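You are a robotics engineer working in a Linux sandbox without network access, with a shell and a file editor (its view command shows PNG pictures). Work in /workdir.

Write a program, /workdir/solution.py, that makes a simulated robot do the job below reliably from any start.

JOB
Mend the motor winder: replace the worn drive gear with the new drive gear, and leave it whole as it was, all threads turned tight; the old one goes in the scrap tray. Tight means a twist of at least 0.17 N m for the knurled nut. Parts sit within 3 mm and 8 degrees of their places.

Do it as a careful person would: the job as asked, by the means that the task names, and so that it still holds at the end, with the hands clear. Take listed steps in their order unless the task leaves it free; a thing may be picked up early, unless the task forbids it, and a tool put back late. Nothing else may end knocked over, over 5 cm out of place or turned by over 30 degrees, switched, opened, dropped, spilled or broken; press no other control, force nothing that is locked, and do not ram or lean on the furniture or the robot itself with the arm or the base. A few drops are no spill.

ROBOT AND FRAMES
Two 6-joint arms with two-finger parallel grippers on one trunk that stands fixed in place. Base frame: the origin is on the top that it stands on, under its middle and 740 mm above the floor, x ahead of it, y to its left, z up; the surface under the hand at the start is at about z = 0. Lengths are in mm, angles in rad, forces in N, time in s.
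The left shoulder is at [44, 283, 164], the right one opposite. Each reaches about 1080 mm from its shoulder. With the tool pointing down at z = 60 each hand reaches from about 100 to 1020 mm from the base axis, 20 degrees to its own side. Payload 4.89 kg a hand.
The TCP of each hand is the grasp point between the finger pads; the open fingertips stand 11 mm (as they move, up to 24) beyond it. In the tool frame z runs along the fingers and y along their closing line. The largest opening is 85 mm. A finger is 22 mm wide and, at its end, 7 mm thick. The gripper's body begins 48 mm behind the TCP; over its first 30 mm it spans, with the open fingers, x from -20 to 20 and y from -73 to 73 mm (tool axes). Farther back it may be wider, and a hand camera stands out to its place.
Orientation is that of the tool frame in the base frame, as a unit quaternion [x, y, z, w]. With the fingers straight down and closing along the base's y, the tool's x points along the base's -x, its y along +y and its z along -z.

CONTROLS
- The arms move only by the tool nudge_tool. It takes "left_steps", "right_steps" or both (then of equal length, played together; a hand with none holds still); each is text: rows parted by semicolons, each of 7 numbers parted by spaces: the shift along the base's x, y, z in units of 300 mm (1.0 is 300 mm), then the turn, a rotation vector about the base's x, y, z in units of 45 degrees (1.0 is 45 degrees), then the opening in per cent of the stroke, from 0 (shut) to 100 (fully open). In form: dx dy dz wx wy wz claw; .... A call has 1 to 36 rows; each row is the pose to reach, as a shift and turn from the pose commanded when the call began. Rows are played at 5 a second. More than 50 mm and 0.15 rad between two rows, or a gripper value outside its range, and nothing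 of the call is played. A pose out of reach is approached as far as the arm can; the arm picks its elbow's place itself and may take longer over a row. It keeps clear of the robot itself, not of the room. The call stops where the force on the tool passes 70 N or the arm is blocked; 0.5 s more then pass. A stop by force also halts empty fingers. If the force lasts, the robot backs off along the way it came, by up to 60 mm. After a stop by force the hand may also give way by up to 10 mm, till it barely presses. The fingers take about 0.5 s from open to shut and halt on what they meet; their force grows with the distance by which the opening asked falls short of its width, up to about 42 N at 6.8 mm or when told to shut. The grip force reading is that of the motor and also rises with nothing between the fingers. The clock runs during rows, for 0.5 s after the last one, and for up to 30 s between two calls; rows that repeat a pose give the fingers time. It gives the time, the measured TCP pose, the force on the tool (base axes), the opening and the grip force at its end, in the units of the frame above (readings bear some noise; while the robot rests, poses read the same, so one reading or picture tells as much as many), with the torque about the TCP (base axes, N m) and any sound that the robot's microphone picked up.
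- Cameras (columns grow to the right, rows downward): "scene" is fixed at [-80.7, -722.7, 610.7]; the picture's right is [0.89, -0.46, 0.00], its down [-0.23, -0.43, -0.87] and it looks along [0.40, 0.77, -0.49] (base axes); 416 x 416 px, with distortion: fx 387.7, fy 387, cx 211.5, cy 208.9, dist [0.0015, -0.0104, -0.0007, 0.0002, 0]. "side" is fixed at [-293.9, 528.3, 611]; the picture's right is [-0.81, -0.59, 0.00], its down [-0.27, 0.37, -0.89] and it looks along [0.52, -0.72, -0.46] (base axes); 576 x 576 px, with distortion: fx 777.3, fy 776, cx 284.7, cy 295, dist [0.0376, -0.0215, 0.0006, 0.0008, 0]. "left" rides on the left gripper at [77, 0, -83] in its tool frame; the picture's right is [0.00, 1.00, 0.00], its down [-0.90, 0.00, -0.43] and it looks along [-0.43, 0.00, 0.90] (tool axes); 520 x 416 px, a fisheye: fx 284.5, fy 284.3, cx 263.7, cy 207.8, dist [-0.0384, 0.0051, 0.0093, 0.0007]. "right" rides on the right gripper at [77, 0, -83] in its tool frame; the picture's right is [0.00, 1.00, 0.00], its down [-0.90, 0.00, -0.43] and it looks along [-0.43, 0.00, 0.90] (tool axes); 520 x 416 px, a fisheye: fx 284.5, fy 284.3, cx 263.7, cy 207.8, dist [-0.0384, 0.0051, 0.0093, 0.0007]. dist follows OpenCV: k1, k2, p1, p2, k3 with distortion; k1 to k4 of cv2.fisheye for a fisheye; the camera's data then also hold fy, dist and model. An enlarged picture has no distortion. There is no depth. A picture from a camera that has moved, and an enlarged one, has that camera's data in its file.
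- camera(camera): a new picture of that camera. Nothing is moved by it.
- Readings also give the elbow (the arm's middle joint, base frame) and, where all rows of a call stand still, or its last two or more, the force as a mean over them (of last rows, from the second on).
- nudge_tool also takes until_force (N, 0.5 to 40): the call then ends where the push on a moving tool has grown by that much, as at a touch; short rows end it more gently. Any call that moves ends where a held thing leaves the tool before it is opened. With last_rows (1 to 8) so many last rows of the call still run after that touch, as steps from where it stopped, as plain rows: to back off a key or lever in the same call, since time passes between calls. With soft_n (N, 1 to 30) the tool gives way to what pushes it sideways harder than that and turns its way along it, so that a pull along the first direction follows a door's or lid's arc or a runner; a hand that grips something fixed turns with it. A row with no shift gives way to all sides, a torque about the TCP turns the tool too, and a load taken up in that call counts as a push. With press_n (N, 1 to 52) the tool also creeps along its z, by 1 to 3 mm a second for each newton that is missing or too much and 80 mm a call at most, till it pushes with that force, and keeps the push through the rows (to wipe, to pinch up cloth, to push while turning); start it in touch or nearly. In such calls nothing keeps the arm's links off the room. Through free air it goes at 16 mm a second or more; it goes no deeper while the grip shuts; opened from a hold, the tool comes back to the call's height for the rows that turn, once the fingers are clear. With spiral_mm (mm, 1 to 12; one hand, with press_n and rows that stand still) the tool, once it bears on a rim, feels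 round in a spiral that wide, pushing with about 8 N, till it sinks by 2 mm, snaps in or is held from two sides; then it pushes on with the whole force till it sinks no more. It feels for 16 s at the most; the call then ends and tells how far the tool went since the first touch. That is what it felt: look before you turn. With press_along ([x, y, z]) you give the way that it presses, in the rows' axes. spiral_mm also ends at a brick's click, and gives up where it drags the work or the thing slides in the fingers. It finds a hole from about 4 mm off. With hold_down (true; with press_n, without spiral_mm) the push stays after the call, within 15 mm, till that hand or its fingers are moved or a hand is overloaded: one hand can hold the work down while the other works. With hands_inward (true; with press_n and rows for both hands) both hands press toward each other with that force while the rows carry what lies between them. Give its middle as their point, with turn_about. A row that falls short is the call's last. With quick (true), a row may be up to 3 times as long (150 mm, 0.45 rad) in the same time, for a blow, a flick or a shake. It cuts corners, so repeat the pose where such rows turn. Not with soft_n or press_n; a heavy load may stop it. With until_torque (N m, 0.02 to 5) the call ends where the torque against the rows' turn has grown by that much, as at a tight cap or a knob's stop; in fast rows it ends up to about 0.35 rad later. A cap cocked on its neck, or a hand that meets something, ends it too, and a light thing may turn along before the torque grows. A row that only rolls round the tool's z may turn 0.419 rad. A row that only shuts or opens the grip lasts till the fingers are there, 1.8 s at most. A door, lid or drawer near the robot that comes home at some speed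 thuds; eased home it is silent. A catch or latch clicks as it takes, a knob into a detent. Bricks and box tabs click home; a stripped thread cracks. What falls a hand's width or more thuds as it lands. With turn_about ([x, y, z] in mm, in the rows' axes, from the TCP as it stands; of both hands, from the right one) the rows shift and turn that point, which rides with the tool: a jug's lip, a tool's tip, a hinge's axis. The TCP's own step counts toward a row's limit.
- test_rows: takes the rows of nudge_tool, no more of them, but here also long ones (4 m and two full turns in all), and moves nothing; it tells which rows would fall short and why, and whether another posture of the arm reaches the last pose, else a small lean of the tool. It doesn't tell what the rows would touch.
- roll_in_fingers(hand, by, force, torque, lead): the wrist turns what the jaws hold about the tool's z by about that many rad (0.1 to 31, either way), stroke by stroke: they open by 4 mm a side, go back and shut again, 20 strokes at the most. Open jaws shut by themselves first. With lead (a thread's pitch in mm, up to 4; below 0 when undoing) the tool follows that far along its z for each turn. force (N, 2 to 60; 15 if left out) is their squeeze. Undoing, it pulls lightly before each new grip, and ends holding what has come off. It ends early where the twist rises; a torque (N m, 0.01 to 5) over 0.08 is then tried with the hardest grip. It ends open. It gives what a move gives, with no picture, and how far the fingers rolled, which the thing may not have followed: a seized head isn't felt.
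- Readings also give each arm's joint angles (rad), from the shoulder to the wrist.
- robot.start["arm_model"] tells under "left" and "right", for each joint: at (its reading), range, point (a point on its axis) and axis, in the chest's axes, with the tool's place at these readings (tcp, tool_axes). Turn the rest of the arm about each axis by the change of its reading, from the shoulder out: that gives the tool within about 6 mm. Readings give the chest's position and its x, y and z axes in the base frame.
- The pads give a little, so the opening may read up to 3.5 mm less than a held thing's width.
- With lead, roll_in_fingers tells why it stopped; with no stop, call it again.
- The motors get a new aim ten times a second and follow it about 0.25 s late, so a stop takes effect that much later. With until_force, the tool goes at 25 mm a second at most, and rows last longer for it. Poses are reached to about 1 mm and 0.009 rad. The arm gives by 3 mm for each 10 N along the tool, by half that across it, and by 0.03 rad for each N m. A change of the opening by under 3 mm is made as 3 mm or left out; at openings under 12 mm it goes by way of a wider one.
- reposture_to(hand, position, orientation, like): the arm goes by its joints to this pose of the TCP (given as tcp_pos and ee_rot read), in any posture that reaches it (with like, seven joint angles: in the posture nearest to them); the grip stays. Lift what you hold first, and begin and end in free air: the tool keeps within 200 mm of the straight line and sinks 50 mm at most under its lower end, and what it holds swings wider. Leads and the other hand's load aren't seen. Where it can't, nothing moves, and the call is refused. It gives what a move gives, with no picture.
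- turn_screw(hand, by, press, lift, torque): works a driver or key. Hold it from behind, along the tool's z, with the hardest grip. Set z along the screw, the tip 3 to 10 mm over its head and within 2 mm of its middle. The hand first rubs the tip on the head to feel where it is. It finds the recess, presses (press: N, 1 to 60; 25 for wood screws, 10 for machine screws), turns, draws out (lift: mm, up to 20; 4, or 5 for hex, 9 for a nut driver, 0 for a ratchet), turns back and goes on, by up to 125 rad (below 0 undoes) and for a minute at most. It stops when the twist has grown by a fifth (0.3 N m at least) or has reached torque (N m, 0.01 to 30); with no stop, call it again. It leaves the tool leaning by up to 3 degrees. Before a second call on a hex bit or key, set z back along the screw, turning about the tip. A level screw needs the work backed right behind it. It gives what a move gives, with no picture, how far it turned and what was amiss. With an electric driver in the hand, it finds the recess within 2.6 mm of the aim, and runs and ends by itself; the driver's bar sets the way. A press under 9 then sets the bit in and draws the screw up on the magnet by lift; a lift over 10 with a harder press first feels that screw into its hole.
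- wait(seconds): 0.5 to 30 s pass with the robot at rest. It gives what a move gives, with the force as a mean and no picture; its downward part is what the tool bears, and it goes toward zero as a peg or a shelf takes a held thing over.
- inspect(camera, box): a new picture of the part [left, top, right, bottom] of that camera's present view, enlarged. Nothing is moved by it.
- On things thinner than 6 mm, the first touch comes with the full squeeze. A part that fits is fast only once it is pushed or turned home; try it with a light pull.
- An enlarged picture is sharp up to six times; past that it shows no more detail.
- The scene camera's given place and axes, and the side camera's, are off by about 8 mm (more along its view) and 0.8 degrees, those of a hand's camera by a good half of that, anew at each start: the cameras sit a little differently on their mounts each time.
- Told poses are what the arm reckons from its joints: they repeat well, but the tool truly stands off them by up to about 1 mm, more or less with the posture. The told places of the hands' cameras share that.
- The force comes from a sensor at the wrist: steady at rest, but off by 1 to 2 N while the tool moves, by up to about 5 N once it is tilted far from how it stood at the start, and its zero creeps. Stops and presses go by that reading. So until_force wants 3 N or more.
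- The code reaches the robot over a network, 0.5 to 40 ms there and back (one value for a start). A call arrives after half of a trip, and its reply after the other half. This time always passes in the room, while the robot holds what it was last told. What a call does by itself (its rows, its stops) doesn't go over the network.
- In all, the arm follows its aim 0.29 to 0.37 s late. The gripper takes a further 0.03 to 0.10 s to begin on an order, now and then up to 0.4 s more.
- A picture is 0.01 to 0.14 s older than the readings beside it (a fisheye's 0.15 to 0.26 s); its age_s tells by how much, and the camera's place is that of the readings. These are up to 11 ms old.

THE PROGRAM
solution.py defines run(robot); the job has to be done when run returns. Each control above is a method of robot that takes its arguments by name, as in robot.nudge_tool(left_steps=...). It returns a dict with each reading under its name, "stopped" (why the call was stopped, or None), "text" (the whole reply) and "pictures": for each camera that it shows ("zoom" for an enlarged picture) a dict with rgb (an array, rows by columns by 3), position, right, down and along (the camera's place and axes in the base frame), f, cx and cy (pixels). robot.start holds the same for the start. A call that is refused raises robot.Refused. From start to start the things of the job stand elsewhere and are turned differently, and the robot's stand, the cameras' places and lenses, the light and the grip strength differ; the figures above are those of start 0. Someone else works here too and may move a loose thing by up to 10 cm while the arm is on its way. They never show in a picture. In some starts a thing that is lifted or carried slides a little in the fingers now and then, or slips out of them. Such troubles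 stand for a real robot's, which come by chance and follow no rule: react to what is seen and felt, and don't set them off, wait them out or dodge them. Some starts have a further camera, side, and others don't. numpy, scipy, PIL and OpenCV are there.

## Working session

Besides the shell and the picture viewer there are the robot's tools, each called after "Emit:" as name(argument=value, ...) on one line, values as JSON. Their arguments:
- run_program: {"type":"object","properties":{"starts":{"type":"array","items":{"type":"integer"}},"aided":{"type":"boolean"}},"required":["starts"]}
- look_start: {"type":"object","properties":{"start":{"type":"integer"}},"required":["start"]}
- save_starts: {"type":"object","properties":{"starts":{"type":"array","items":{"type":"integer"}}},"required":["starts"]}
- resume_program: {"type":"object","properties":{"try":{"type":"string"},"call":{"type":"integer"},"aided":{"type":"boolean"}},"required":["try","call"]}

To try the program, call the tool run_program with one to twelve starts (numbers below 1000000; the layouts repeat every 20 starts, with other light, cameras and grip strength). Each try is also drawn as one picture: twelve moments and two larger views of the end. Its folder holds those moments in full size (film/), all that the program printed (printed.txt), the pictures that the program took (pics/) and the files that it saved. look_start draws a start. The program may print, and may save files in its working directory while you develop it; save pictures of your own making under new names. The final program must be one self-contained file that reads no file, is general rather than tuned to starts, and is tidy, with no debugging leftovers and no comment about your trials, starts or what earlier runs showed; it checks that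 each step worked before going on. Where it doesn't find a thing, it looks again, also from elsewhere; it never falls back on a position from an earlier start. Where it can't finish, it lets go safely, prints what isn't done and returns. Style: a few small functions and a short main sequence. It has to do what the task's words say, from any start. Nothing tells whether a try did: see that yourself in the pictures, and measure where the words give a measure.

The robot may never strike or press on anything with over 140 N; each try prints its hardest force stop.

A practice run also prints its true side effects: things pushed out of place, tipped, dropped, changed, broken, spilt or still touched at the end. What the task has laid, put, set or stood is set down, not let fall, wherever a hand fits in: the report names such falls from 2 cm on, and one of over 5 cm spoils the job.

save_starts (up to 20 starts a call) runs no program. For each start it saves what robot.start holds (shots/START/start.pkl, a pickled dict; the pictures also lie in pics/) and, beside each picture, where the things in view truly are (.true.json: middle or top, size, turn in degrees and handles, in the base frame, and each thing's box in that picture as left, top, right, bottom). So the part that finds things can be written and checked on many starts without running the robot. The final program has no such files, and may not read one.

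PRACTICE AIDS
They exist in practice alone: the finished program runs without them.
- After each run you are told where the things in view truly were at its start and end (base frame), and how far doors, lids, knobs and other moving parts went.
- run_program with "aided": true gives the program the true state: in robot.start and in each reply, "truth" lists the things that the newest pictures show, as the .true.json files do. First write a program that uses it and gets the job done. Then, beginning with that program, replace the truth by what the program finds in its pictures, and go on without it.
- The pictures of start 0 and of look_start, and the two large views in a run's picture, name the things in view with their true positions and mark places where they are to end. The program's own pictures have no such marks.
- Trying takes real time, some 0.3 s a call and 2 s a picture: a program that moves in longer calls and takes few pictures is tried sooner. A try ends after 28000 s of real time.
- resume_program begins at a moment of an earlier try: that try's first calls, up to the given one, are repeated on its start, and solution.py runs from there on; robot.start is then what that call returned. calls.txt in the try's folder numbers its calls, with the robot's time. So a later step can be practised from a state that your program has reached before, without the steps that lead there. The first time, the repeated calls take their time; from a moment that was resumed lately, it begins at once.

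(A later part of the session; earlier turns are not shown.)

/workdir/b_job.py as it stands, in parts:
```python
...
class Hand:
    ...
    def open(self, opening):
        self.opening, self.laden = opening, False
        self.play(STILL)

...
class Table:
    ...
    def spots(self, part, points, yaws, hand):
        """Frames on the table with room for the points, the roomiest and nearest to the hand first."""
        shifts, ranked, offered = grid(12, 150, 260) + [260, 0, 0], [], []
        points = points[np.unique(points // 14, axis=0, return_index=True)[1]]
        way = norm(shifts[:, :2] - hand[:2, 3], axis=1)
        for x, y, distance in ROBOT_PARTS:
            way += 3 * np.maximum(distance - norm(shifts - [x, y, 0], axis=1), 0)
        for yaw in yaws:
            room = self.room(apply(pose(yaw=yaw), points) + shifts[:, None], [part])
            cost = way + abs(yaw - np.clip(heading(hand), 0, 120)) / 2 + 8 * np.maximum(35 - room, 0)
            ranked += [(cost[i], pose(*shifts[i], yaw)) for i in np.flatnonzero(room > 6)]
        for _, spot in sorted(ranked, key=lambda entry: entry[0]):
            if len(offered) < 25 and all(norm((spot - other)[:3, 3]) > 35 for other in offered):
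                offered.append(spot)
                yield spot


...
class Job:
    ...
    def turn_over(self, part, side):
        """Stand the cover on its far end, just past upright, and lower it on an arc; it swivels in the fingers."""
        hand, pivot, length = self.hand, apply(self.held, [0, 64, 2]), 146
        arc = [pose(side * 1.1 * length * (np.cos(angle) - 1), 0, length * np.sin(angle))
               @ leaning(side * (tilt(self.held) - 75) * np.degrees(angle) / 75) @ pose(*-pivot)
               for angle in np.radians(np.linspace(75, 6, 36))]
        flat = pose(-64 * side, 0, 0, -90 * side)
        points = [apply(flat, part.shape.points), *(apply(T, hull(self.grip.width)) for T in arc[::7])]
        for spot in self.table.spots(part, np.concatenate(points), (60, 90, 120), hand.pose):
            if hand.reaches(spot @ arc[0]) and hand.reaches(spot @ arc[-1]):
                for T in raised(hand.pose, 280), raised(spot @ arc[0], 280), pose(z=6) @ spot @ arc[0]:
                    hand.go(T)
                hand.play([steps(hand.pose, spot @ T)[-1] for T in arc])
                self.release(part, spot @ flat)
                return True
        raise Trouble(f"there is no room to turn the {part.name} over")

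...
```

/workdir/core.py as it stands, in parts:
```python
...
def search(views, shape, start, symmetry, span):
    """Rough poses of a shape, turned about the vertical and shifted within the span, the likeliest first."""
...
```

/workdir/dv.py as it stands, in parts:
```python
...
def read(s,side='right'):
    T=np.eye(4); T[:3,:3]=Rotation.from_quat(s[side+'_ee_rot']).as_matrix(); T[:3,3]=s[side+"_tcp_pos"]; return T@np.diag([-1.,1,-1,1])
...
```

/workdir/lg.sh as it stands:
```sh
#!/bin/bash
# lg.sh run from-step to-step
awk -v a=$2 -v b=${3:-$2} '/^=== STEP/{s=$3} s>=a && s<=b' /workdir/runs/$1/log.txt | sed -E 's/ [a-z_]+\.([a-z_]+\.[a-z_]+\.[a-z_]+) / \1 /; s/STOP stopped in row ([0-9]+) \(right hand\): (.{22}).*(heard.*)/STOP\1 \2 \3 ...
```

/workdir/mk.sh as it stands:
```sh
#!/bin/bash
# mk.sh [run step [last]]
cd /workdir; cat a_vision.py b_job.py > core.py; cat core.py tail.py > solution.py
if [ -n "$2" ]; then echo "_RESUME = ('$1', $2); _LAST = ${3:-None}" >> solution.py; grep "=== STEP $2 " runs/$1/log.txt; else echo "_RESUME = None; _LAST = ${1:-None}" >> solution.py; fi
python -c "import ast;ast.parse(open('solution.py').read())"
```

```bash
cd /workdir && W=170 ./lg.sh 029_start134 7 7 | grep -v "find.look\|survey\|find.travel\|go_over.travel\|TEST every\|approach.feel" | sed -n '17,80p'
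```

```text
546 take.rise.go t1166 155.3 105.3 149.4 y66.2 t(-9.9 -9.1) F [-1.0,-0.9,-1.4] Tz 0.0 op 34.0   
547 park.reaches TEST right hand would fall short: row 3,4,5,6 (row 3: the arm would meet the other arm; shor
550 set_down.travel.go t1172 320.0 36.6 150.3 y120.0 t(-0.1 0.1) F [-0.6,-0.3,-0.5] Tz 0.0 op 34.0   
551 park.set_down.feel t1178 319.8 36.2 45.9 y119.9 t(-0.2 0.1) F [-0.1,-1.0,-0.2] Tz -0.02 op 34.0 {'force': 4}  
552 park.set_down.feel t1179 319.8 36.2 39.9 y119.9 t(0.3 -0.2) F [-0.1,-0.1,0.7] Tz -0.02 op 34.0 {'force': 4} STOP6 the force on the tool 
553 set_down.release.open t1180 319.8 36.2 39.9 y119.9 t(0.3 -0.2) F [-0.3,-0.1,0.1] Tz -0.01 op 45.5   
554 release.let_go.go t1181 320.0 36.0 64.4 y119.9 t(0.2 -0.1) F [-0.4,-0.7,-0.1] Tz -0.01 op 45.5   
555 let_go.rise.go t1182 319.8 35.5 150.6 y119.9 t(0.2 -0.3) F [-0.2,-0.4,0.5] Tz -0.02 op 45.5   
    FIND cover last 320.3 35.8 0.0 y30.0 t(0.0 0.0)
    FOUND cover [321.4  34.7   9.2] tilt 171 cpu 147
565 take.travel.go t1223 201.9 -39.9 150.2 y179.8 t(0.2 -0.2) F [-0.6,-0.9,0.3] Tz -0.01 op 45.5   
    CHOSE of 14 286.8 93.8 35.5 y120.0 t(-0.9 31.0) w 34 room 13.5 lean 140
569 sees.look.look PIC winder co [321,34,8] y-60.0 t171 f-14.0
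    FIT COVER 0.55 321.5 33.5 18.3 y30.1 t(0.1 178.5)  from guess 0.3 0.4 0.1 y0.1 t(0.0 -0.0)  in hand -15.1 1.7 -161.7 y-90.3 t(0.1 -169.1)
    CHOSE of 14 286.4 94.0 35.5 y120.0 t(-0.9 31.0) w 34 room 13.5 lean 140
575 sees.look.look PIC winder co [321,34,8] y-60.0 t171 f-14.0
    FIT COVER 0.55 321.9 32.9 18.3 y30.1 t(0.1 178.5)  from guess -0.0 -0.7 -0.1 y-0.0 t(-0.0 0.0)  in hand -51.4 -0.4 -72.8 y-90.1 t(0.1 169.0)
578 shut_on.shut.open t1243 287.1 93.5 35.9 y119.7 t(-1.0 31.1) F [-0.5,-1.1,0.4] Tz 0.06 op 34.0   
579 take.feel t1245 287.0 93.4 60.3 y119.7 t(-1.0 31.1) F [-0.5,-0.9,-1.0] Tz 0.03 op 34.0 {'force': 12}  
580 take.rise.go t1246 286.9 93.6 150.3 y119.7 t(-1.0 31.0) F [-1.0,-1.2,-0.8] Tz 0.05 op 34.0   
583 park.turn_over.go t1250 286.8 92.8 279.7 y119.7 t(-1.0 31.0) F [-0.1,-0.9,-0.8] Tz 0.0 op 34.0   
584 park.turn_over.go t1254 308.2 61.5 280.5 y90.4 t(-0.0 -64.8) F [1.0,-0.7,-2.9] Tz 0.16 op 34.0   
585 park.turn_over.go t1255 307.9 60.6 152.0 y89.8 t(-0.0 -64.8) F [1.2,-0.4,-3.0] Tz 0.2 op 34.0   
586 park.turn_over t1263 308.6 -47.3 27.6 y89.6 t(0.0 -5.3) F [0.2,0.1,0.6] Tz -0.05 op 34.0   
587 turn_over.release.open t1264 308.4 -47.6 26.6 y89.6 t(0.1 -5.3) F [0.0,-0.5,-0.1] Tz 0.01 op 46.5   
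588 release.let_go.go t1265 308.2 -49.9 51.7 y89.6 t(0.0 -5.3) F [-0.1,-0.8,-0.4] Tz -0.03 op 46.5   
589 let_go.rise.go t1266 308.4 -49.8 149.7 y89.6 t(0.0 -5.3) F [-0.2,-0.5,-0.8] Tz -0.02 op 46.5   
591 sees.look.look PIC winder co [309,30,10] y90.0 t0 f0.0
    FIT COVER 0.60 308.9 30.3 0.0 y179.7 t(-0.0 -0.0)  from guess -0.9 -14.3 0.0 y-0.3 t(-0.0 -0.0)  in hand 66.1 0.5 -156.8 y90.1 t(5.4 -0.1)
592 take.travel.go t1269 202.3 -39.9 150.0 y89.6 t(-0.0 0.2) F [-0.3,-0.6,0.4] Tz -0.02 op 46.5   
    CHOSE of 16 308.8 10.3 31.1 y89.7 t(0.0 -0.0) w 24.1 room 13.1 lean 0
596 sees.look.look PIC winder co [309,30,10] y90.0 t0 f0.0
    FIT COVER 0.88 309.0 30.4 0.0 y179.7 t(-0.0 -0.0)  from guess -0.1 -0.0 -0.0 y-0.0 t(-0.0 -0.0)  in hand 18.9 -0.7 -150.5 y89.7 t(0.2 0.1)
    CHOSE of 16 308.9 10.4 31.1 y89.7 t(0.0 -0.0) w 24.1 room 13.2 lean 0
602 sees.look.look PIC winder co [309,30,10] y90.0 t0 f0.0
    FIT COVER 0.66 308.9 30.1 0.0 y179.7 t(-0.0 0.0)  from guess 0.1 0.2 0.0 y-0.0 t(-0.0 0.0)  in hand 20.2 0.6 -52.7 y90.1 t(0.2 -0.3)
605 shut_on.shut.open t1286 308.7 9.4 30.8 y89.5 t(0.1 0.2) F [0.0,-0.8,0.0] Tz -0.02 op 23.9   
606 take.feel t1288 308.3 9.2 55.7 y89.5 t(0.1 0.2) F [-0.2,-0.8,-0.9] Tz -0.02 op 23.9 {'force': 12}  
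607 take.rise.go t1290 308.2 9.3 150.1 y89.5 t(0.1 0.2) F [-0.2,-0.5,-0.9] Tz -0.02 op 23.9   
608 put_on.travel.go t1295 202.3 -18.1 150.7 y-89.6 t(0.4 -0.1) F [-0.2,-0.7,-0.6] Tz -0.01 op 23.9   
610 put_on.sits_well.look PIC winder co [202,-39,129] y-90.0 t0 f119.0
    FIT COVER 0.70 202.3 -39.3 119.1 y-0.1 t(-0.5 -0.4)  from guess 0.1 0.4 -0.0 y-0.2 t(-0.3 -0.0)  in hand 20.4 0.1 -30.8 y90.0 t(-0.5 -0.1)
611 fit.put_on.feel t1298 202.4 -18.8 123.4 y-89.6 t(-0.2 0.4) F [-0.3,-0.4,0.1] Tz -0.01 op 23.9 {'force': 6}  
612 fit.put_on.feel t1301 201.6 -19.4 96.8 y-89.6 t(-0.2 0.4) F [-0.5,-0.9,1.8] Tz -0.03 op 23.9 {'force': 6} STOP9 the force on the tool 
613 fit.put_on.open t1302 201.7 -20.0 96.7 y-89.6 t(-0.3 0.3) F [-0.2,-0.6,-0.1] Tz -0.01 op 34.0   
614 fit.let_go.go t1303 201.7 -20.1 121.9 y-89.9 t(-0.2 0.5) F [-0.6,-0.7,-0.1] Tz -0.04 op 34.0   
615 let_go.rise.go t1304 201.4 -20.4 149.4 y-89.9 t(-0.2 0.5) F [-0.3,-0.4,-0.1] Tz -0.04 op 34.0   
617 sees.look.look PIC winder co [202,-39,76] y-90.0 t0 f66.0
    FIT COVER 0.74 201.8 -39.5 66.0 y0.4 t(-0.0 0.0)  from guess -0.1 0.2 0.0 y0.3 t(-0.0 0.0)  in hand 20.0 0.5 -83.3 y90.4 t(-0.6 -0.1)
618 withdraw.travel.go t1308 265.0 10.2 400.3 y0.2 t(0.1 12.2) F [0.2,-0.5,0.3] Tz -0.03 op 34.0   
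```

```bash
cd /workdir && sed -i 's/side \* 1.1 \* length/side * 1.03 * length/' b_job.py && ./mk.sh 021_start127 4 8
```

```text
=== STEP 4 park cover after call 184 cpu 55
```

Emit:
resume_program(try="021_start127", call=204, aided=true)

```text
start 127: the program ran to its end; ended at 807 s after 241 calls; force stops 0; side effects: none; picture: runs/030_start127/film.png
truly, at the start (base frame, mm): double gear middle [202.0, -30.0, 56.0], turned -90.0 degrees; new drive gear middle [266.0, -208.0, 22.0], turned -35.0 degrees; winder cover middle [202.0, -40.0, 76.0], turned -90.0 degrees; winder crank middle [197.0, -62.0, 104.0], turned 180.0 degrees; knurled nut middle [202.0, 32.0, 77.0], turned -90.0 degrees; knurled nut middle [202.0, -112.0, 77.0], turned -90.0 degrees; worn drive gear middle [202.0, -62.0, 77.0], turned -90.0 degrees; scrap tray top [251.0, 132.0, 4.0], turned -106.0 degrees; winder leaflet middle [427.0, 55.0, 133.0], turned -90.0 degrees; clamp bar middle [407.0, -365.0, 16.0], turned 0.0 degrees; clamp bar middle [357.0, -365.0, 16.0], turned 0.0 degrees
truly, at the end (base frame, mm): double gear middle [202.0, -30.0, 56.0], turned -90.0 degrees; new drive gear middle [202.0, -62.0, 77.0], turned -90.0 degrees; winder cover middle [202.0, -40.0, 76.0], turned -90.0 degrees; winder crank middle [288.0, -130.0, 16.0], turned -150.0 degrees; knurled nut middle [139.0, 85.0, 7.0], turned 67.0 degrees; knurled nut middle [332.0, -192.0, 7.0], turned -53.0 degrees; worn drive gear middle [251.0, 132.0, 26.0], turned -90.0 degrees; scrap tray top [251.0, 132.0, 4.0], turned -106.0 degrees; winder leaflet middle [427.0, 55.0, 133.0], turned -90.0 degrees; scrap tray middle [251.0, 132.0, 15.0], turned -106.0 degrees
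truly, parts that move: winding hook turns from 0 (shut) to 360 (open) degrees: 0 at the start, 0 to 0 on the way, 0 at the end
Trying again: the cover is not where it should be.
Trying again: there is no place for the cover.
finished 425 806.8
```

```bash
cd /workdir && W=170 ./lg.sh 030_start127 4 7 | grep  "STEP\|CHOSE\|FOUND\|turn_over\|FIT COVER\|short\|leant\|thud"; ./mk.sh 021_start135 4 8
```

```text
=== STEP 4 park cover after call 184 cpu 1
    CHOSE of 2 202.2 -20.0 97.1 y90.0 t(0.0 0.0) w 24.1 room 11.0 lean 0
    FIT COVER 0.28 192.6 -40.4 66.0 y0.1 t(-0.0 0.0)  from guess -9.6 -0.4 -0.0 y0.0 t(-0.0 0.0)  in hand -20.1 9.7 -82.9 y-89.9 t(0.1 0.1)
    FOUND cover [ 61.  -69.9   9.1] tilt 171 cpu 102
218 go_over.choose.reaches TEST right hand would fall short: row 6,7 (row 6: the arm would meet the robot's body; short b
219 go_over.choose.reaches TEST right hand would fall short: row 6,7 (row 6: the arm would meet the robot's body; short b
    CHOSE of 14 60.8 -73.8 34.3 y85.5 t(0.2 -8.7) w 34 room -15.9 lean 180
    FIT COVER 0.90 60.5 -71.4 18.2 y-4.5 t(0.0 -179.3)  from guess 0.4 -0.1 -0.0 y0.0 t(0.0 -0.0)  in hand -8.3 1.1 -132.0 y-90.2 t(0.0 -179.7)
224 go_over.choose.reaches TEST right hand would fall short: row 4,5 (row 4: the arm would meet the robot's body; short b
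225 go_over.choose.reaches TEST right hand would fall short: row 2,3,4 (row 2: the arm would meet the robot's body; shor
    CHOSE of 14 60.4 -73.9 34.3 y85.5 t(0.2 -8.7) w 34 room -16.3 lean 180
    FIT COVER 0.88 60.5 -71.6 18.2 y-4.5 t(0.0 -179.3)  from guess 0.0 -0.2 -0.0 y0.0 t(0.0 -0.0)  in hand 0.4 -0.2 -39.0 y-90.1 t(0.0 179.9)
238 park.reaches TEST right hand would fall short: row 4 (row 4: the arm would meet the robot's body; short by 4
240 park.reaches TEST right hand would fall short: row 5 (row 5: the arm would meet the robot's body; short by 1
242 park.reaches TEST right hand would fall short: row 3 (row 3: the arm would meet the robot's body; short by 3
244 park.reaches TEST right hand would fall short: row 4,5,6 (row 4: the arm would meet the robot's body; shor
245 park.reaches TEST right hand would fall short: row 2,3,4,5 (row 2: the arm would meet the other arm; shor
246 park.reaches TEST right hand would fall short: row 4,5,6,7,8 (row 4: the arm would meet the other arm; s
248 park.reaches TEST right hand would fall short: row 3,4,5 (row 3: the arm would meet the other arm; short b
249 park.reaches TEST right hand would fall short: row 4,5,6,7,8 (row 4: the arm would meet the other arm; s
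251 park.reaches TEST right hand would fall short: row 2,3,4,5 (row 2: the arm would meet the other arm; shor
253 park.reaches TEST right hand would fall short: row 2,3,4,5 (row 2: the arm would meet the other arm; shor
255 park.reaches TEST right hand would fall short: row 3,4,5,6 (row 3: the arm would meet the other arm; shor
257 park.reaches TEST right hand would fall short: row 2,3,4,5,6 (row 2: the arm would meet the other arm; s
    FOUND cover [ 61.7 -70.1   9.6] tilt 171 cpu 134
272 go_over.choose.reaches TEST right hand would fall short: row 6,7 (row 6: the arm would meet the robot's body; short b
273 go_over.choose.reaches TEST right hand would fall short: row 5,6,7 (row 5: the arm would meet the robot's body; shor
    CHOSE of 14 61.4 -74.0 34.9 y85.3 t(0.2 -8.7) w 34 room -15.0 lean 180
    FIT COVER 0.68 61.2 -71.7 18.7 y-4.7 t(0.0 -179.3)  from guess 0.4 -0.2 -0.0 y0.1 t(0.0 -0.0)  in hand -10.2 0.8 -130.7 y-90.0 t(0.0 -179.9)
278 go_over.choose.reaches TEST right hand would fall short: row 4,5 (row 4: the arm would meet the robot's body; short b
279 go_over.choose.reaches TEST right hand would fall short: row 2,3,4 (row 2: the arm would meet the robot's body; shor
    CHOSE of 14 61.0 -74.1 34.9 y85.3 t(0.2 -8.7) w 34 room -15.5 lean 180
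    FIT COVER 0.70 61.3 -71.6 18.7 y-4.7 t(0.0 -179.3)  from guess -0.1 0.1 0.0 y-0.0 t(0.0 0.0)  in hand 0.0 -0.3 -37.9 y-89.9 t(0.0 179.6)
292 park.reaches TEST right hand would fall short: row 5 (row 5: the arm would meet the robot's body; short by 1
    FOUND cover [ 140.5 -181.3    8.7] tilt 171 cpu 166
=== STEP 5 scrap worn gear after call 309 cpu 166
    CHOSE of 7 202.2 -62.0 97.0 y90.0 t(0.0 0.0) w 14 room 8.5 lean 0
    CHOSE of 7 202.4 -61.8 97.0 y90.1 t(0.0 -0.0) w 14 room 8.5 lean 0
    CHOSE of 35 250.9 132.6 46.0 y90.0 t(0.0 0.0) w 14 room 19.7 lean 0
=== STEP 6 fit new gear after call 341 cpu 171
    CHOSE of 48 266.8 -208.0 42.0 y100.2 t(-0.0 -0.0) w 14 room 29.5 lean 0
    CHOSE of 48 266.1 -208.1 42.0 y100.2 t(0.0 0.0) w 14 room 29.5 lean 0
=== STEP 7 fit cover after call 367 cpu 172
    CHOSE of 14 106.1 -122.0 35.0 y119.9 t(-0.8 31.0) w 34 room 15.5 lean 140
    FIT COVER 0.79 141.0 -182.4 17.8 y30.0 t(0.1 178.7)  from guess 0.0 0.2 0.0 y0.0 t(0.0 -0.0)  in hand -13.8 0.2 -162.4 y-89.6 t(0.2 168.9)
    CHOSE of 14 106.0 -121.8 35.0 y119.8 t(-0.8 31.0) w 34 room 15.4 lean 140
    FIT COVER 0.84 141.1 -182.6 17.8 y30.0 t(0.1 178.7)  from guess -0.0 -0.2 -0.0 y-0.0 t(-0.0 0.0)  in hand -50.9 -0.9 -73.1 y-89.6 t(0.3 168.5)
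384 park.turn_over.reaches TEST right hand would fall short: row 4,5,6,7 (row 4: the arm would meet the robot's body; s
385 park.turn_over.reaches TEST right hand would fall short: row 4,5,6,7 (row 4: the arm would meet the robot's body; s
386 park.turn_over.reaches TEST right hand would fall short: row 4,5,6,7 (row 4: the arm would meet the robot's body; s
387 park.turn_over.reaches TEST right hand would fall short: row 3,4,5,6,7 (row 3: the arm would meet the robot's body
388 park.turn_over.reaches TEST every row is in reach
389 park.turn_over.reaches TEST every row is in reach
390 park.turn_over.go t748 105.6 -122.1 279.7 y119.7 t(-0.7 30.8) F [-1.3,0.6,-0.2] Tz 0.02 op 33.9   
391 park.turn_over.go t752 65.1 64.8 280.4 y120.1 t(-0.1 -65.0) F [0.3,-1.6,-2.2] Tz -0.09 op 33.9   
392 park.turn_over.go t753 64.6 63.9 152.4 y119.9 t(-0.0 -65.5) F [0.0,-1.0,-1.0] Tz -0.05 op 33.9   
393 park.turn_over t761 116.0 -22.1 27.1 y119.8 t(-0.0 -5.4) F [1.2,-0.3,1.4] Tz -0.1 op 33.6   
394 turn_over.release.open t762 115.9 -22.1 26.9 y119.8 t(0.1 -4.7) F [0.4,-0.5,-0.3] Tz 0.01 op 46.1   
    FIT COVER 0.73 84.5 31.6 0.0 y209.8 t(-0.0 0.0)  from guess -0.5 0.2 0.0 y-0.2 t(-0.0 0.0)  in hand 52.4 0.2 -154.8 y90.0 t(4.7 0.1)
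    CHOSE of 16 94.5 14.2 31.1 y119.8 t(-0.0 -0.0) w 24.1 room -17.8 lean 0
    FIT COVER 0.73 84.7 31.6 0.0 y209.8 t(-0.0 -0.0)  from guess -0.2 0.0 -0.0 y0.0 t(-0.0 -0.0)  in hand 20.4 0.4 -149.0 y90.0 t(-0.1 -0.1)
    CHOSE of 16 94.7 14.3 31.1 y119.8 t(0.0 -0.0) w 24.1 room -17.6 lean 0
    FIT COVER 0.68 85.2 31.5 0.0 y209.8 t(-0.0 -0.0)  from guess -0.4 0.4 0.0 y-0.0 t(-0.0 0.0)  in hand 20.3 -0.2 -53.5 y90.1 t(0.0 0.2)
    FIT COVER 0.65 202.3 -40.2 119.1 y0.2 t(-0.3 0.1)  from guess 0.2 -0.2 0.1 y0.1 t(-0.3 0.4)  in hand 19.8 -0.1 -31.1 y89.9 t(-0.4 0.3)
    FIT COVER 0.66 202.3 -40.1 66.0 y0.2 t(-0.0 0.0)  from guess 0.2 -0.1 0.0 y0.1 t(-0.0 0.0)  in hand 19.5 0.2 -83.5 y90.0 t(-0.2 0.4)
=== STEP 4 park cover after call 177 cpu 55
```

Emit:
resume_program(try="021_start135", call=197, aided=true)

```text
start 135: the program ran to its end; ended at 687 s after 155 calls; force stops 0; side effects: none; picture: runs/031_start135/film.png
truly, at the start (base frame, mm): double gear middle [252.0, -30.0, 56.0], turned -90.0 degrees; new drive gear middle [334.0, -229.0, 22.0], turned 173.0 degrees; winder cover middle [252.0, -40.0, 76.0], turned -90.0 degrees; winder crank middle [247.0, -62.0, 104.0], turned 180.0 degrees; knurled nut middle [252.0, 32.0, 77.0], turned -90.0 degrees; knurled nut middle [252.0, -112.0, 77.0], turned -90.0 degrees; worn drive gear middle [252.0, -62.0, 77.0], turned -90.0 degrees; scrap tray top [290.0, 120.0, 4.0], turned -7.0 degrees; clamp bar middle [457.0, -365.0, 16.0], turned 0.0 degrees; clamp bar middle [407.0, -365.0, 16.0], turned 0.0 degrees; winder leaflet middle [497.0, 19.0, 133.0], turned -95.0 degrees; wing rib middle [292.0, -328.0, 18.0], turned -90.0 degrees; root rib middle [292.0, -355.0, 18.0],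 turned -90.0 degrees; wing rib middle [292.0, -382.0, 18.0], turned -90.0 degrees; root rib middle [292.0, -409.0, 18.0], turned -90.0 degrees; wing rib middle [292.0, -436.0, 18.0], turned -90.0 degrees
truly, at the end (base frame, mm): double gear middle [252.0, -30.0, 56.0], turned -90.0 degrees; new drive gear middle [252.0, -62.0, 77.0], turned -179.0 degrees; winder cover middle [251.0, -40.0, 76.0], turned -90.0 degrees; winder crank middle [141.0, -73.0, 16.0], turned 178.0 degrees; knurled nut middle [308.0, 228.0, 7.0], turned -23.0 degrees; knurled nut middle [260.0, -169.0, 7.0], turned 14.0 degrees; worn drive gear middle [290.0, 119.0, 26.0], turned -89.0 degrees; scrap tray top [290.0, 120.0, 4.0], turned -7.0 degrees; winder leaflet middle [497.0, 19.0, 133.0], turned -95.0 degrees; scrap tray middle [290.0, 120.0, 15.0], turned -7.0 degrees
truly, parts that move: winding hook turns from 0 (shut) to 360 (open) degrees: 0 at the start, 0 to 0 on the way, 0 at the end
Trying again: the cover is not where it should be.
finished 332 686.9
```

```bash
cd /workdir && W=170 ./lg.sh 031_start135 4 7 | grep  "STEP\|CHOSE\|FOUND\|turn_over\|FIT COVER\|short\|leant\|thud\|set_down.feel\|take.rise"
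```

```text
=== STEP 4 park cover after call 177 cpu 1
    CHOSE of 2 251.9 -19.8 97.1 y90.0 t(-0.0 -0.0) w 24.1 room 11.0 lean 0
    FIT COVER 0.34 262.2 -42.2 66.0 y-0.8 t(0.0 -0.0)  from guess 10.3 -2.4 -0.0 y-0.8 t(-0.0 0.0)  in hand -22.1 -9.6 -83.5 y-90.8 t(-0.0 -0.2)
    FOUND cover [196.1  10.2   8.3] tilt 174 cpu 111
211 go_over.choose.reaches TEST right hand would fall short: row 3,4,5,6 (row 3: the arm would meet the other arm; shor
    CHOSE of 13 154.5 63.0 32.0 y128.0 t(-0.7 24.5) w 34 room 25.5 lean 150
    FIT COVER 0.95 196.7 9.1 17.5 y38.1 t(0.1 179.1)  from guess 0.1 -0.4 -0.0 y0.0 t(0.0 -0.0)  in hand -27.5 0.3 -157.6 y-89.9 t(0.1 173.7)
216 go_over.choose.reaches TEST right hand would fall short: row 1,2,3,4 (row 1: the arm would meet the other arm; shor
    CHOSE of 13 154.7 62.6 32.0 y128.0 t(-0.7 24.5) w 34 room 25.3 lean 150
    FIT COVER 0.85 196.4 9.1 17.5 y38.1 t(0.1 179.1)  from guess 0.2 0.2 0.0 y-0.0 t(-0.0 0.0)  in hand -56.0 0.9 -64.1 y-90.4 t(0.1 173.6)
227 take.rise.go t506 152.7 62.0 149.6 y127.5 t(-0.3 23.8) F [-3.0,-0.4,-2.5] Tz -0.24 op 33.9   
228 park.turn_over.reaches TEST every row is in reach
229 park.turn_over.reaches TEST every row is in reach
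230 park.turn_over.go t511 154.6 61.8 280.6 y127.9 t(-0.9 24.6) F [-0.5,0.1,0.0] Tz -0.02 op 33.9   
231 park.turn_over.go t514 101.3 146.2 280.4 y120.1 t(-0.4 -74.3) F [1.9,0.3,-0.9] Tz -0.02 op 33.9   
232 park.turn_over.go t516 101.0 148.2 148.5 y120.2 t(0.5 -75.4) F [-0.2,2.4,-1.0] Tz 0.07 op 33.9   
233 park.turn_over t524 151.8 59.4 27.6 y119.8 t(-0.1 -6.2) F [-0.9,2.1,2.5] Tz 0.01 op 33.9   
234 turn_over.release.open t525 151.8 58.6 26.0 y119.8 t(-0.1 -6.2) F [-0.4,0.8,0.3] Tz 0.01 op 45.8   
    FIT COVER 0.13 125.6 105.8 -0.0 y209.5 t(0.0 -0.0)  from guess -0.1 11.1 -0.0 y-0.5 t(0.0 -0.0)  in hand 39.7 -0.2 -155.4 y89.7 t(6.3 -0.2)
    FOUND cover [128.9  99.5   9.2] tilt 0 cpu 151
=== STEP 5 scrap worn gear after call 247 cpu 151
    CHOSE of 7 251.9 -61.8 97.0 y90.0 t(-0.0 -0.0) w 14 room 8.5 lean 0
    CHOSE of 7 252.3 -62.0 97.0 y90.1 t(-0.0 -0.0) w 14 room 8.5 lean 0
263 take.rise.go t593 251.6 -62.6 150.1 y89.8 t(0.2 0.4) F [-0.1,1.5,0.3] Tz -0.02 op 14.0   
    CHOSE of 35 289.5 119.5 46.0 y90.0 t(0.0 0.0) w 14 room 23.5 lean 0
271 scrap.set_down.feel t604 289.5 119.1 57.0 y90.2 t(0.0 0.0) F [0.2,1.0,0.6] Tz 0.0 op 14.0 {'force': 4}  
272 scrap.set_down.feel t606 289.5 119.1 46.1 y90.2 t(-0.2 0.0) F [0.1,0.9,1.4] Tz 0.0 op 14.0 {'force': 4} STOP8 the force on the tool 
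=== STEP 6 fit new gear after call 279 cpu 155
    CHOSE of 48 333.4 -228.8 42.0 y60.9 t(0.0 0.0) w 14 room 12.3 lean 0
    CHOSE of 48 333.7 -229.0 42.0 y83.4 t(-0.0 0.0) w 14 room 11.7 lean 0
295 take.rise.go t634 333.9 -228.7 149.6 y83.8 t(0.1 0.5) F [-0.2,0.8,-0.1] Tz -0.04 op 14.0   
=== STEP 7 fit cover after call 305 cpu 156
    CHOSE of 16 138.8 82.1 31.1 y119.5 t(-0.0 0.0) w 24.1 room 36.1 lean 0
    FIT COVER 0.76 128.7 99.6 -0.0 y209.5 t(0.0 0.0)  from guess 0.1 -0.1 -0.0 y-0.0 t(0.0 0.0)  in hand 20.1 0.1 -150.0 y89.9 t(0.1 -0.1)
    CHOSE of 16 138.6 82.2 31.1 y119.5 t(-0.0 0.0) w 24.1 room 36.1 lean 0
    FIT COVER 0.63 128.8 99.5 -0.0 y209.5 t(0.0 0.0)  from guess -0.0 0.1 -0.0 y0.0 t(0.0 0.0)  in hand 19.6 0.4 -53.0 y90.4 t(0.0 -0.0)
321 take.rise.go t668 138.9 82.0 149.3 y119.6 t(0.1 0.1) F [0.1,1.0,-0.7] Tz -0.03 op 24.1   
    FIT COVER 0.65 251.4 -39.1 118.7 y0.3 t(-0.1 -0.1)  from guess -0.1 0.1 -0.2 y0.0 t(-0.1 0.5)  in hand 20.4 -0.1 -31.2 y89.9 t(-0.1 0.4)
    FIT COVER 0.59 251.2 -40.1 66.0 y-0.1 t(0.0 -0.0)  from guess -0.7 -0.3 -0.0 y-0.1 t(0.0 0.0)  in hand 19.4 -0.3 -84.1 y90.0 t(0.4 0.4)
```

```bash
cd /workdir && sed -i 's/len(offered) < 25/len(offered) < 40/' b_job.py && ./mk.sh && awk 'length > 120 {print FNR": "$0}' core.py; python -m pyflakes core.py 2>&1 | head; sed -n '/^ANY_LEAN/,/^    # ---- looking/p' b_job.py
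```

```text
628:             yield from itertools.islice(search(views, self.outline, T, 360 if roll % 180 else self.symmetry, span), count)
python3.13: No module named pyflakes
ANY_LEAN = tuple(range(-180, 180, 10))


@dataclass(eq=False)
class Grip:
    """A point to grip a part at; the fingers close along the frame's y axis, or turned by steps about its z."""
    frame: np.ndarray
    step: float
    width: float
    leans: tuple = tuple(lean for lean in ANY_LEAN if abs(lean) > 40)

    def hold(self, yaw=0, lean=0, aside=0, past=4):
        """The hand's pose in the part's frame, with the fingertips so far past the point."""
        return self.frame @ pose(yaw=yaw) @ leaning(lean) @ pose(aside, 0, tips(self.width) - past)


@dataclass(eq=False)
class Thing:
    name: str
    shape: Shape
    symmetry: float             # the turn after which it looks the same
    sure: float                 # the agreement from which it counts as seen
    grips: tuple = ()           # the first is for fitting it, the others for setting it upright
    rolls: tuple = (0,)         # the ways it can lie, as leans about the last grip's closing line
    entry: float = 0            # how far it slides on to its seat
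    yaw: float = 90             # the hand's heading at the seat
    pose: np.ndarray = None
    seat: np.ndarray = None

    @property
    def outline(self):
        return BLANK if self.shape is GEAR else self.shape

    @property
    def middle(self):
        return apply(self.pose, self.shape.middle)

    @property
    def seated(self):
        off = inv(self.seat) @ self.pose
        return tilt(off) < 8 and norm(off[:2, 3]) < 4 and -3 < off[2, 3] < self.entry

    def foot(self, T):
        return apply(T, self.shape.points)[:, 2].min()

    def distance(self, points):
        """How far the points are from the thing, at least."""
        local = apply(inv(self.pose), points)
        near, distance = norm(local, axis=-1) < self.shape.size + 80, np.full(local.shape[:-1], 99.0)
        distance[near] = np.min([(local[near] @ s[:, :3].T + s[:, 3]).max(1) for s in self.shape.solids], axis=0)
        return distance

    def guesses(self, views, place, span, count):
        """Rough poses near the place, so many for each way the thing can lie."""
        for roll in self.rolls:
            T = leaning(roll) @ inv(self.grips[-1].frame) if roll else np.eye(4)
            T = pose(*(place - apply(T, self.shape.middle))[:2], span[2] - self.foot(T)) @ T
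            yield from itertools.islice(search(views, self.outline, T, 360 if roll % 180 else self.symmetry, span), count)

    def sightings(self, views):
        """Poses at which a survey may show the thing, the likeliest first."""
        found = [track([view], self.shape, T, STANDING, 5)
                 for view in views for T in self.guesses([view], view.aim, (180, 120, 0), 3)]
        return [T for _, T in sorted(found, key=lambda fit: -fit[0])]

    def fits(self, views, place):
        """Poses at which close views clearly show the thing, the best first; flat on the table is the likeliest."""
        flat, found = list(self.guesses(views, place, (32, 32, 0), 4)), []
        for T in self.guesses(views, place, (32, 32, 40), 2):
            for shape, blur in ((self.outline, coarseness(self.outline)), (self.shape, 1.6), (self.shape, 0.9)):
                T = settle(views, shape, T, blur)
            found.append((1, *track(views, self.shape, T, FREE, 1)))
            flat += [pose(*T[:2, 3], 0, heading(T))] * bool(tilt(T) < 10 and T[2, 3] < 5)
        found += [(1.15, *track(views, self.shape, T, STANDING, 3)) for T in flat]
        found = [(odds * sum(view.explained(self.shape.at(T)) for view in views), share, T)
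                 for odds, share, T in found if share > 0.8 * self.sure and self.foot(T) > -2.5]
        found.sort(key=lambda fit: -fit[0] * np.sqrt(fit[1]))
        return [T for merit, _, T in found if merit > 400 + 11 * self.shape.size]

    def holds(self):
        """Poses of the hand that take the part as it lies, each with its grip and its lean against the part."""
        for grip in self.grips:
            points, up = hull(grip.width), (self.pose @ grip.frame)[2]
            level = np.degrees(np.arctan2(up[1], up[0])) if grip.step < 180 and tilt(self.pose) > 30 else 0
            leans = [lean for lean in grip.leans if not (lean and self.seated)]
            for lean, yaw in itertools.product(leans, level + np.arange(0, 360, grip.step)):
                for past, aside in itertools.product((4, 2), (0, 4, -4, 8, -8)) if lean else [(4, 0)]:
                    goal = self.pose @ grip.hold(yaw, lean, aside, past)
                    if not handy(goal):
                        break
                    if apply(goal, points)[:, 2].min() > 0.5 < self.distance(apply(goal, points)).min():
                        yield goal, grip, lean
                        break


def handy(T):
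    """Whether the wrist can take that attitude close to the table."""
    return -95 < heading(T) < 190 and -0.65 < T[2, 0] < 0.55 and abs(T[2, 1]) < 0.45 and T[2, 2] > 0


ROBOT_PARTS = [(0, 0, 190), (44, 283, 260), (44, -283, 240)]


class Table:
    """Tells how much room is left by the known things and by whatever else the pictures show."""

    def __init__(self, views, things):
        self.things = things
        sheet = (grid(2, 210, 340) + [230, 0, 0]).reshape(341, 211, 3)
        contrast = np.ma.median(np.ma.masked_invalid([view.contrast(sheet) for view in views]), axis=0).filled(1)
        patches = ndimage.label(ndimage.binary_opening(contrast < 0.08, iterations=2))[0]
        free = patches == np.bincount(patches[patches > 0]).argmax()
        known = [planes - [0, 0, 0, 8] for thing in things for planes in thing.shape.at(thing.pose).solids]
        free |= ~views[0].open_to(sheet.reshape(-1, 3), known).reshape(free.shape)
        for x, y, distance in ROBOT_PARTS:
            free &= norm(sheet - [x, y, 0], axis=2) > distance / 2
        free = np.pad(free, 60)
        self.free = 2 * (ndimage.distance_transform_edt(free) - ndimage.distance_transform_edt(~free))

    def room(self, points, without):
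        """The least room round each set of points; unknown things count as higher the wider they are."""
        cells = [(points[..., 1] + 460) / 2, (points[..., 0] + 100) / 2]
        room = ndimage.map_coordinates(self.free, cells, order=1, cval=-130) + np.maximum(points[..., 2] - 40, 0) / 2
        for thing in self.things:
            if thing not in without:
                room = np.minimum(room, thing.distance(points))
        return room.min(-1)

    def spots(self, part, points, yaws, hand):
        """Frames on the table with room for the points, the roomiest and nearest to the hand first."""
        shifts, ranked, offered = grid(12, 150, 260) + [260, 0, 0], [], []
        points = points[np.unique(points // 14, axis=0, return_index=True)[1]]
        way = norm(shifts[:, :2] - hand[:2, 3], axis=1)
        for x, y, distance in ROBOT_PARTS:
            way += 3 * np.maximum(distance - norm(shifts - [x, y, 0], axis=1), 0)
        for yaw in yaws:
            room = self.room(apply(pose(yaw=yaw), points) + shifts[:, None], [part])
            cost = way + abs(yaw - np.clip(heading(hand), 0, 120)) / 2 + 8 * np.maximum(35 - room, 0)
            ranked += [(cost[i], pose(*shifts[i], yaw)) for i in np.flatnonzero(room > 6)]
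        for _, spot in sorted(ranked, key=lambda entry: entry[0]):
            if len(offered) < 40 and all(norm((spot - other)[:3, 3]) > 35 for other in offered):
                offered.append(spot)
                yield spot


# ---------------------------------------------------------------- the job

OVERLOOKS = [pose(265, 10, 400) @ leaning(12), pose(250, -70, 370) @ leaning(8), pose(330, 60, 380) @ leaning(18)]
TILES = [[220, -170, 0], [220, 20, 0], [220, 200, 0]]
STROKE = (-105, 195)
PITCH = 1.0
THREAD = 5.5
TIGHT = 0.27
LEANS = (-30, 55)

# A cover that lies on its back is moved by its plate, and turned over by its raised end.
PLATE_GRIPS = [Grip(pose(0, y, 2, 90), 180, 34, (180,)) for y in (0, 25, -25, 50)]
END_GRIPS = {side: Grip(pose(0, 60, 8, 90 * side), 360, 34, side * np.arange(130, 170, 10)) for side in (1, -1)}


def gear(name):
    grips = Grip(pose(z=22.5), 45, 14, ANY_LEAN), Grip(pose(z=4), 45, 50.5)
    return Thing(name, GEAR, 90, 0.36, grips, (0, 118), 20)


def nut(name):
    return Thing(name, NUT, 30, 0.33, (Grip(pose(z=8, yaw=15), 30, 24.25, ANY_LEAN),), (0, 90, 180), 12, -90)


def crank():
    grips = (Grip(pose(-10, 0, 5.4), 180, 19.4, ANY_LEAN), Grip(pose(-36.1, 0, 21, 90), 180, 16),
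             Grip(pose(-4.6, 0, 8, 90), 180, 78.6))
    return Thing("crank", CRANK, 360, 0.45, grips, (0, 90, 180, 270), 10, 0)


def cover():
    grips = (Grip(pose(0, 20, 12, 90), 180, 24.1, ANY_LEAN), *PLATE_GRIPS, *END_GRIPS.values(),
             Grip(pose(0, 20, 12), 180, 24.1))
    return Thing("cover", COVER, 360, 0.5, grips, (0, 110, 180, 250), 22)


class Job:
    def __init__(self, robot):
        self.hand = Hand(robot)
        self.winder, self.tray = Thing("winder", WINDER, 360, 0.45), Thing("scrap tray", TRAY, 180, 0.36)
        self.crank, self.cover, self.nuts = crank(), cover(), [nut("right nut"), nut("left nut")]
        self.worn, self.new = gear("worn gear"), gear("new gear")
        self.table = self.view = self.held = self.grip = None
        self.tried = []

    # ---- looking
```

```bash
cd /workdir && python - <<'EOF'
s = open('b_job.py').read()
def rep(a, b, n=1):
    global s
    assert s.count(a) == n, (a, s.count(a))
    s = s.replace(a, b)
rep('''            yield from itertools.islice(search(views, self.outline, T, 360 if roll % 180 else self.symmetry, span), count)
''', '''            symmetry = 360 if roll % 180 else self.symmetry
            yield from itertools.islice(search(views, self.outline, T, symmetry, span), count)
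''')
rep('''ROBOT_PARTS = [(0, 0, 190), (44, 283, 260), (44, -283, 240)]
''', '''ROBOT_PARTS = [(0, 0, 190), (44, 283, 260), (44, -283, 240)]     # trunk and shoulders: x, y and a berth
''')
rep('''STROKE = (-105, 195)
PITCH = 1.0
THREAD = 5.5
TIGHT = 0.27
LEANS = (-30, 55)
''', '''STROKE = (-105, 195)            # the headings between which the wrist turns a nut
PITCH = 1.0
THREAD = 5.5                    # how far a nut rises before it is free
TIGHT = 0.27                    # N m; well over the 0.17 that is asked
LEANS = (-30, 55)               # how far the hand may lean to lay a part down
''')
open('b_job.py', 'w').write(s)
EOF
./mk.sh && cp core.py solution.py && cp core.py old/final_v1.py && awk 'length > 120 {print FNR": "$0}' solution.py; grep -n -i "truth\|open(\|pickle\|debug" solution.py | grep -v "hand.open\|self.open\|def open"
```

```text
(no output)
```

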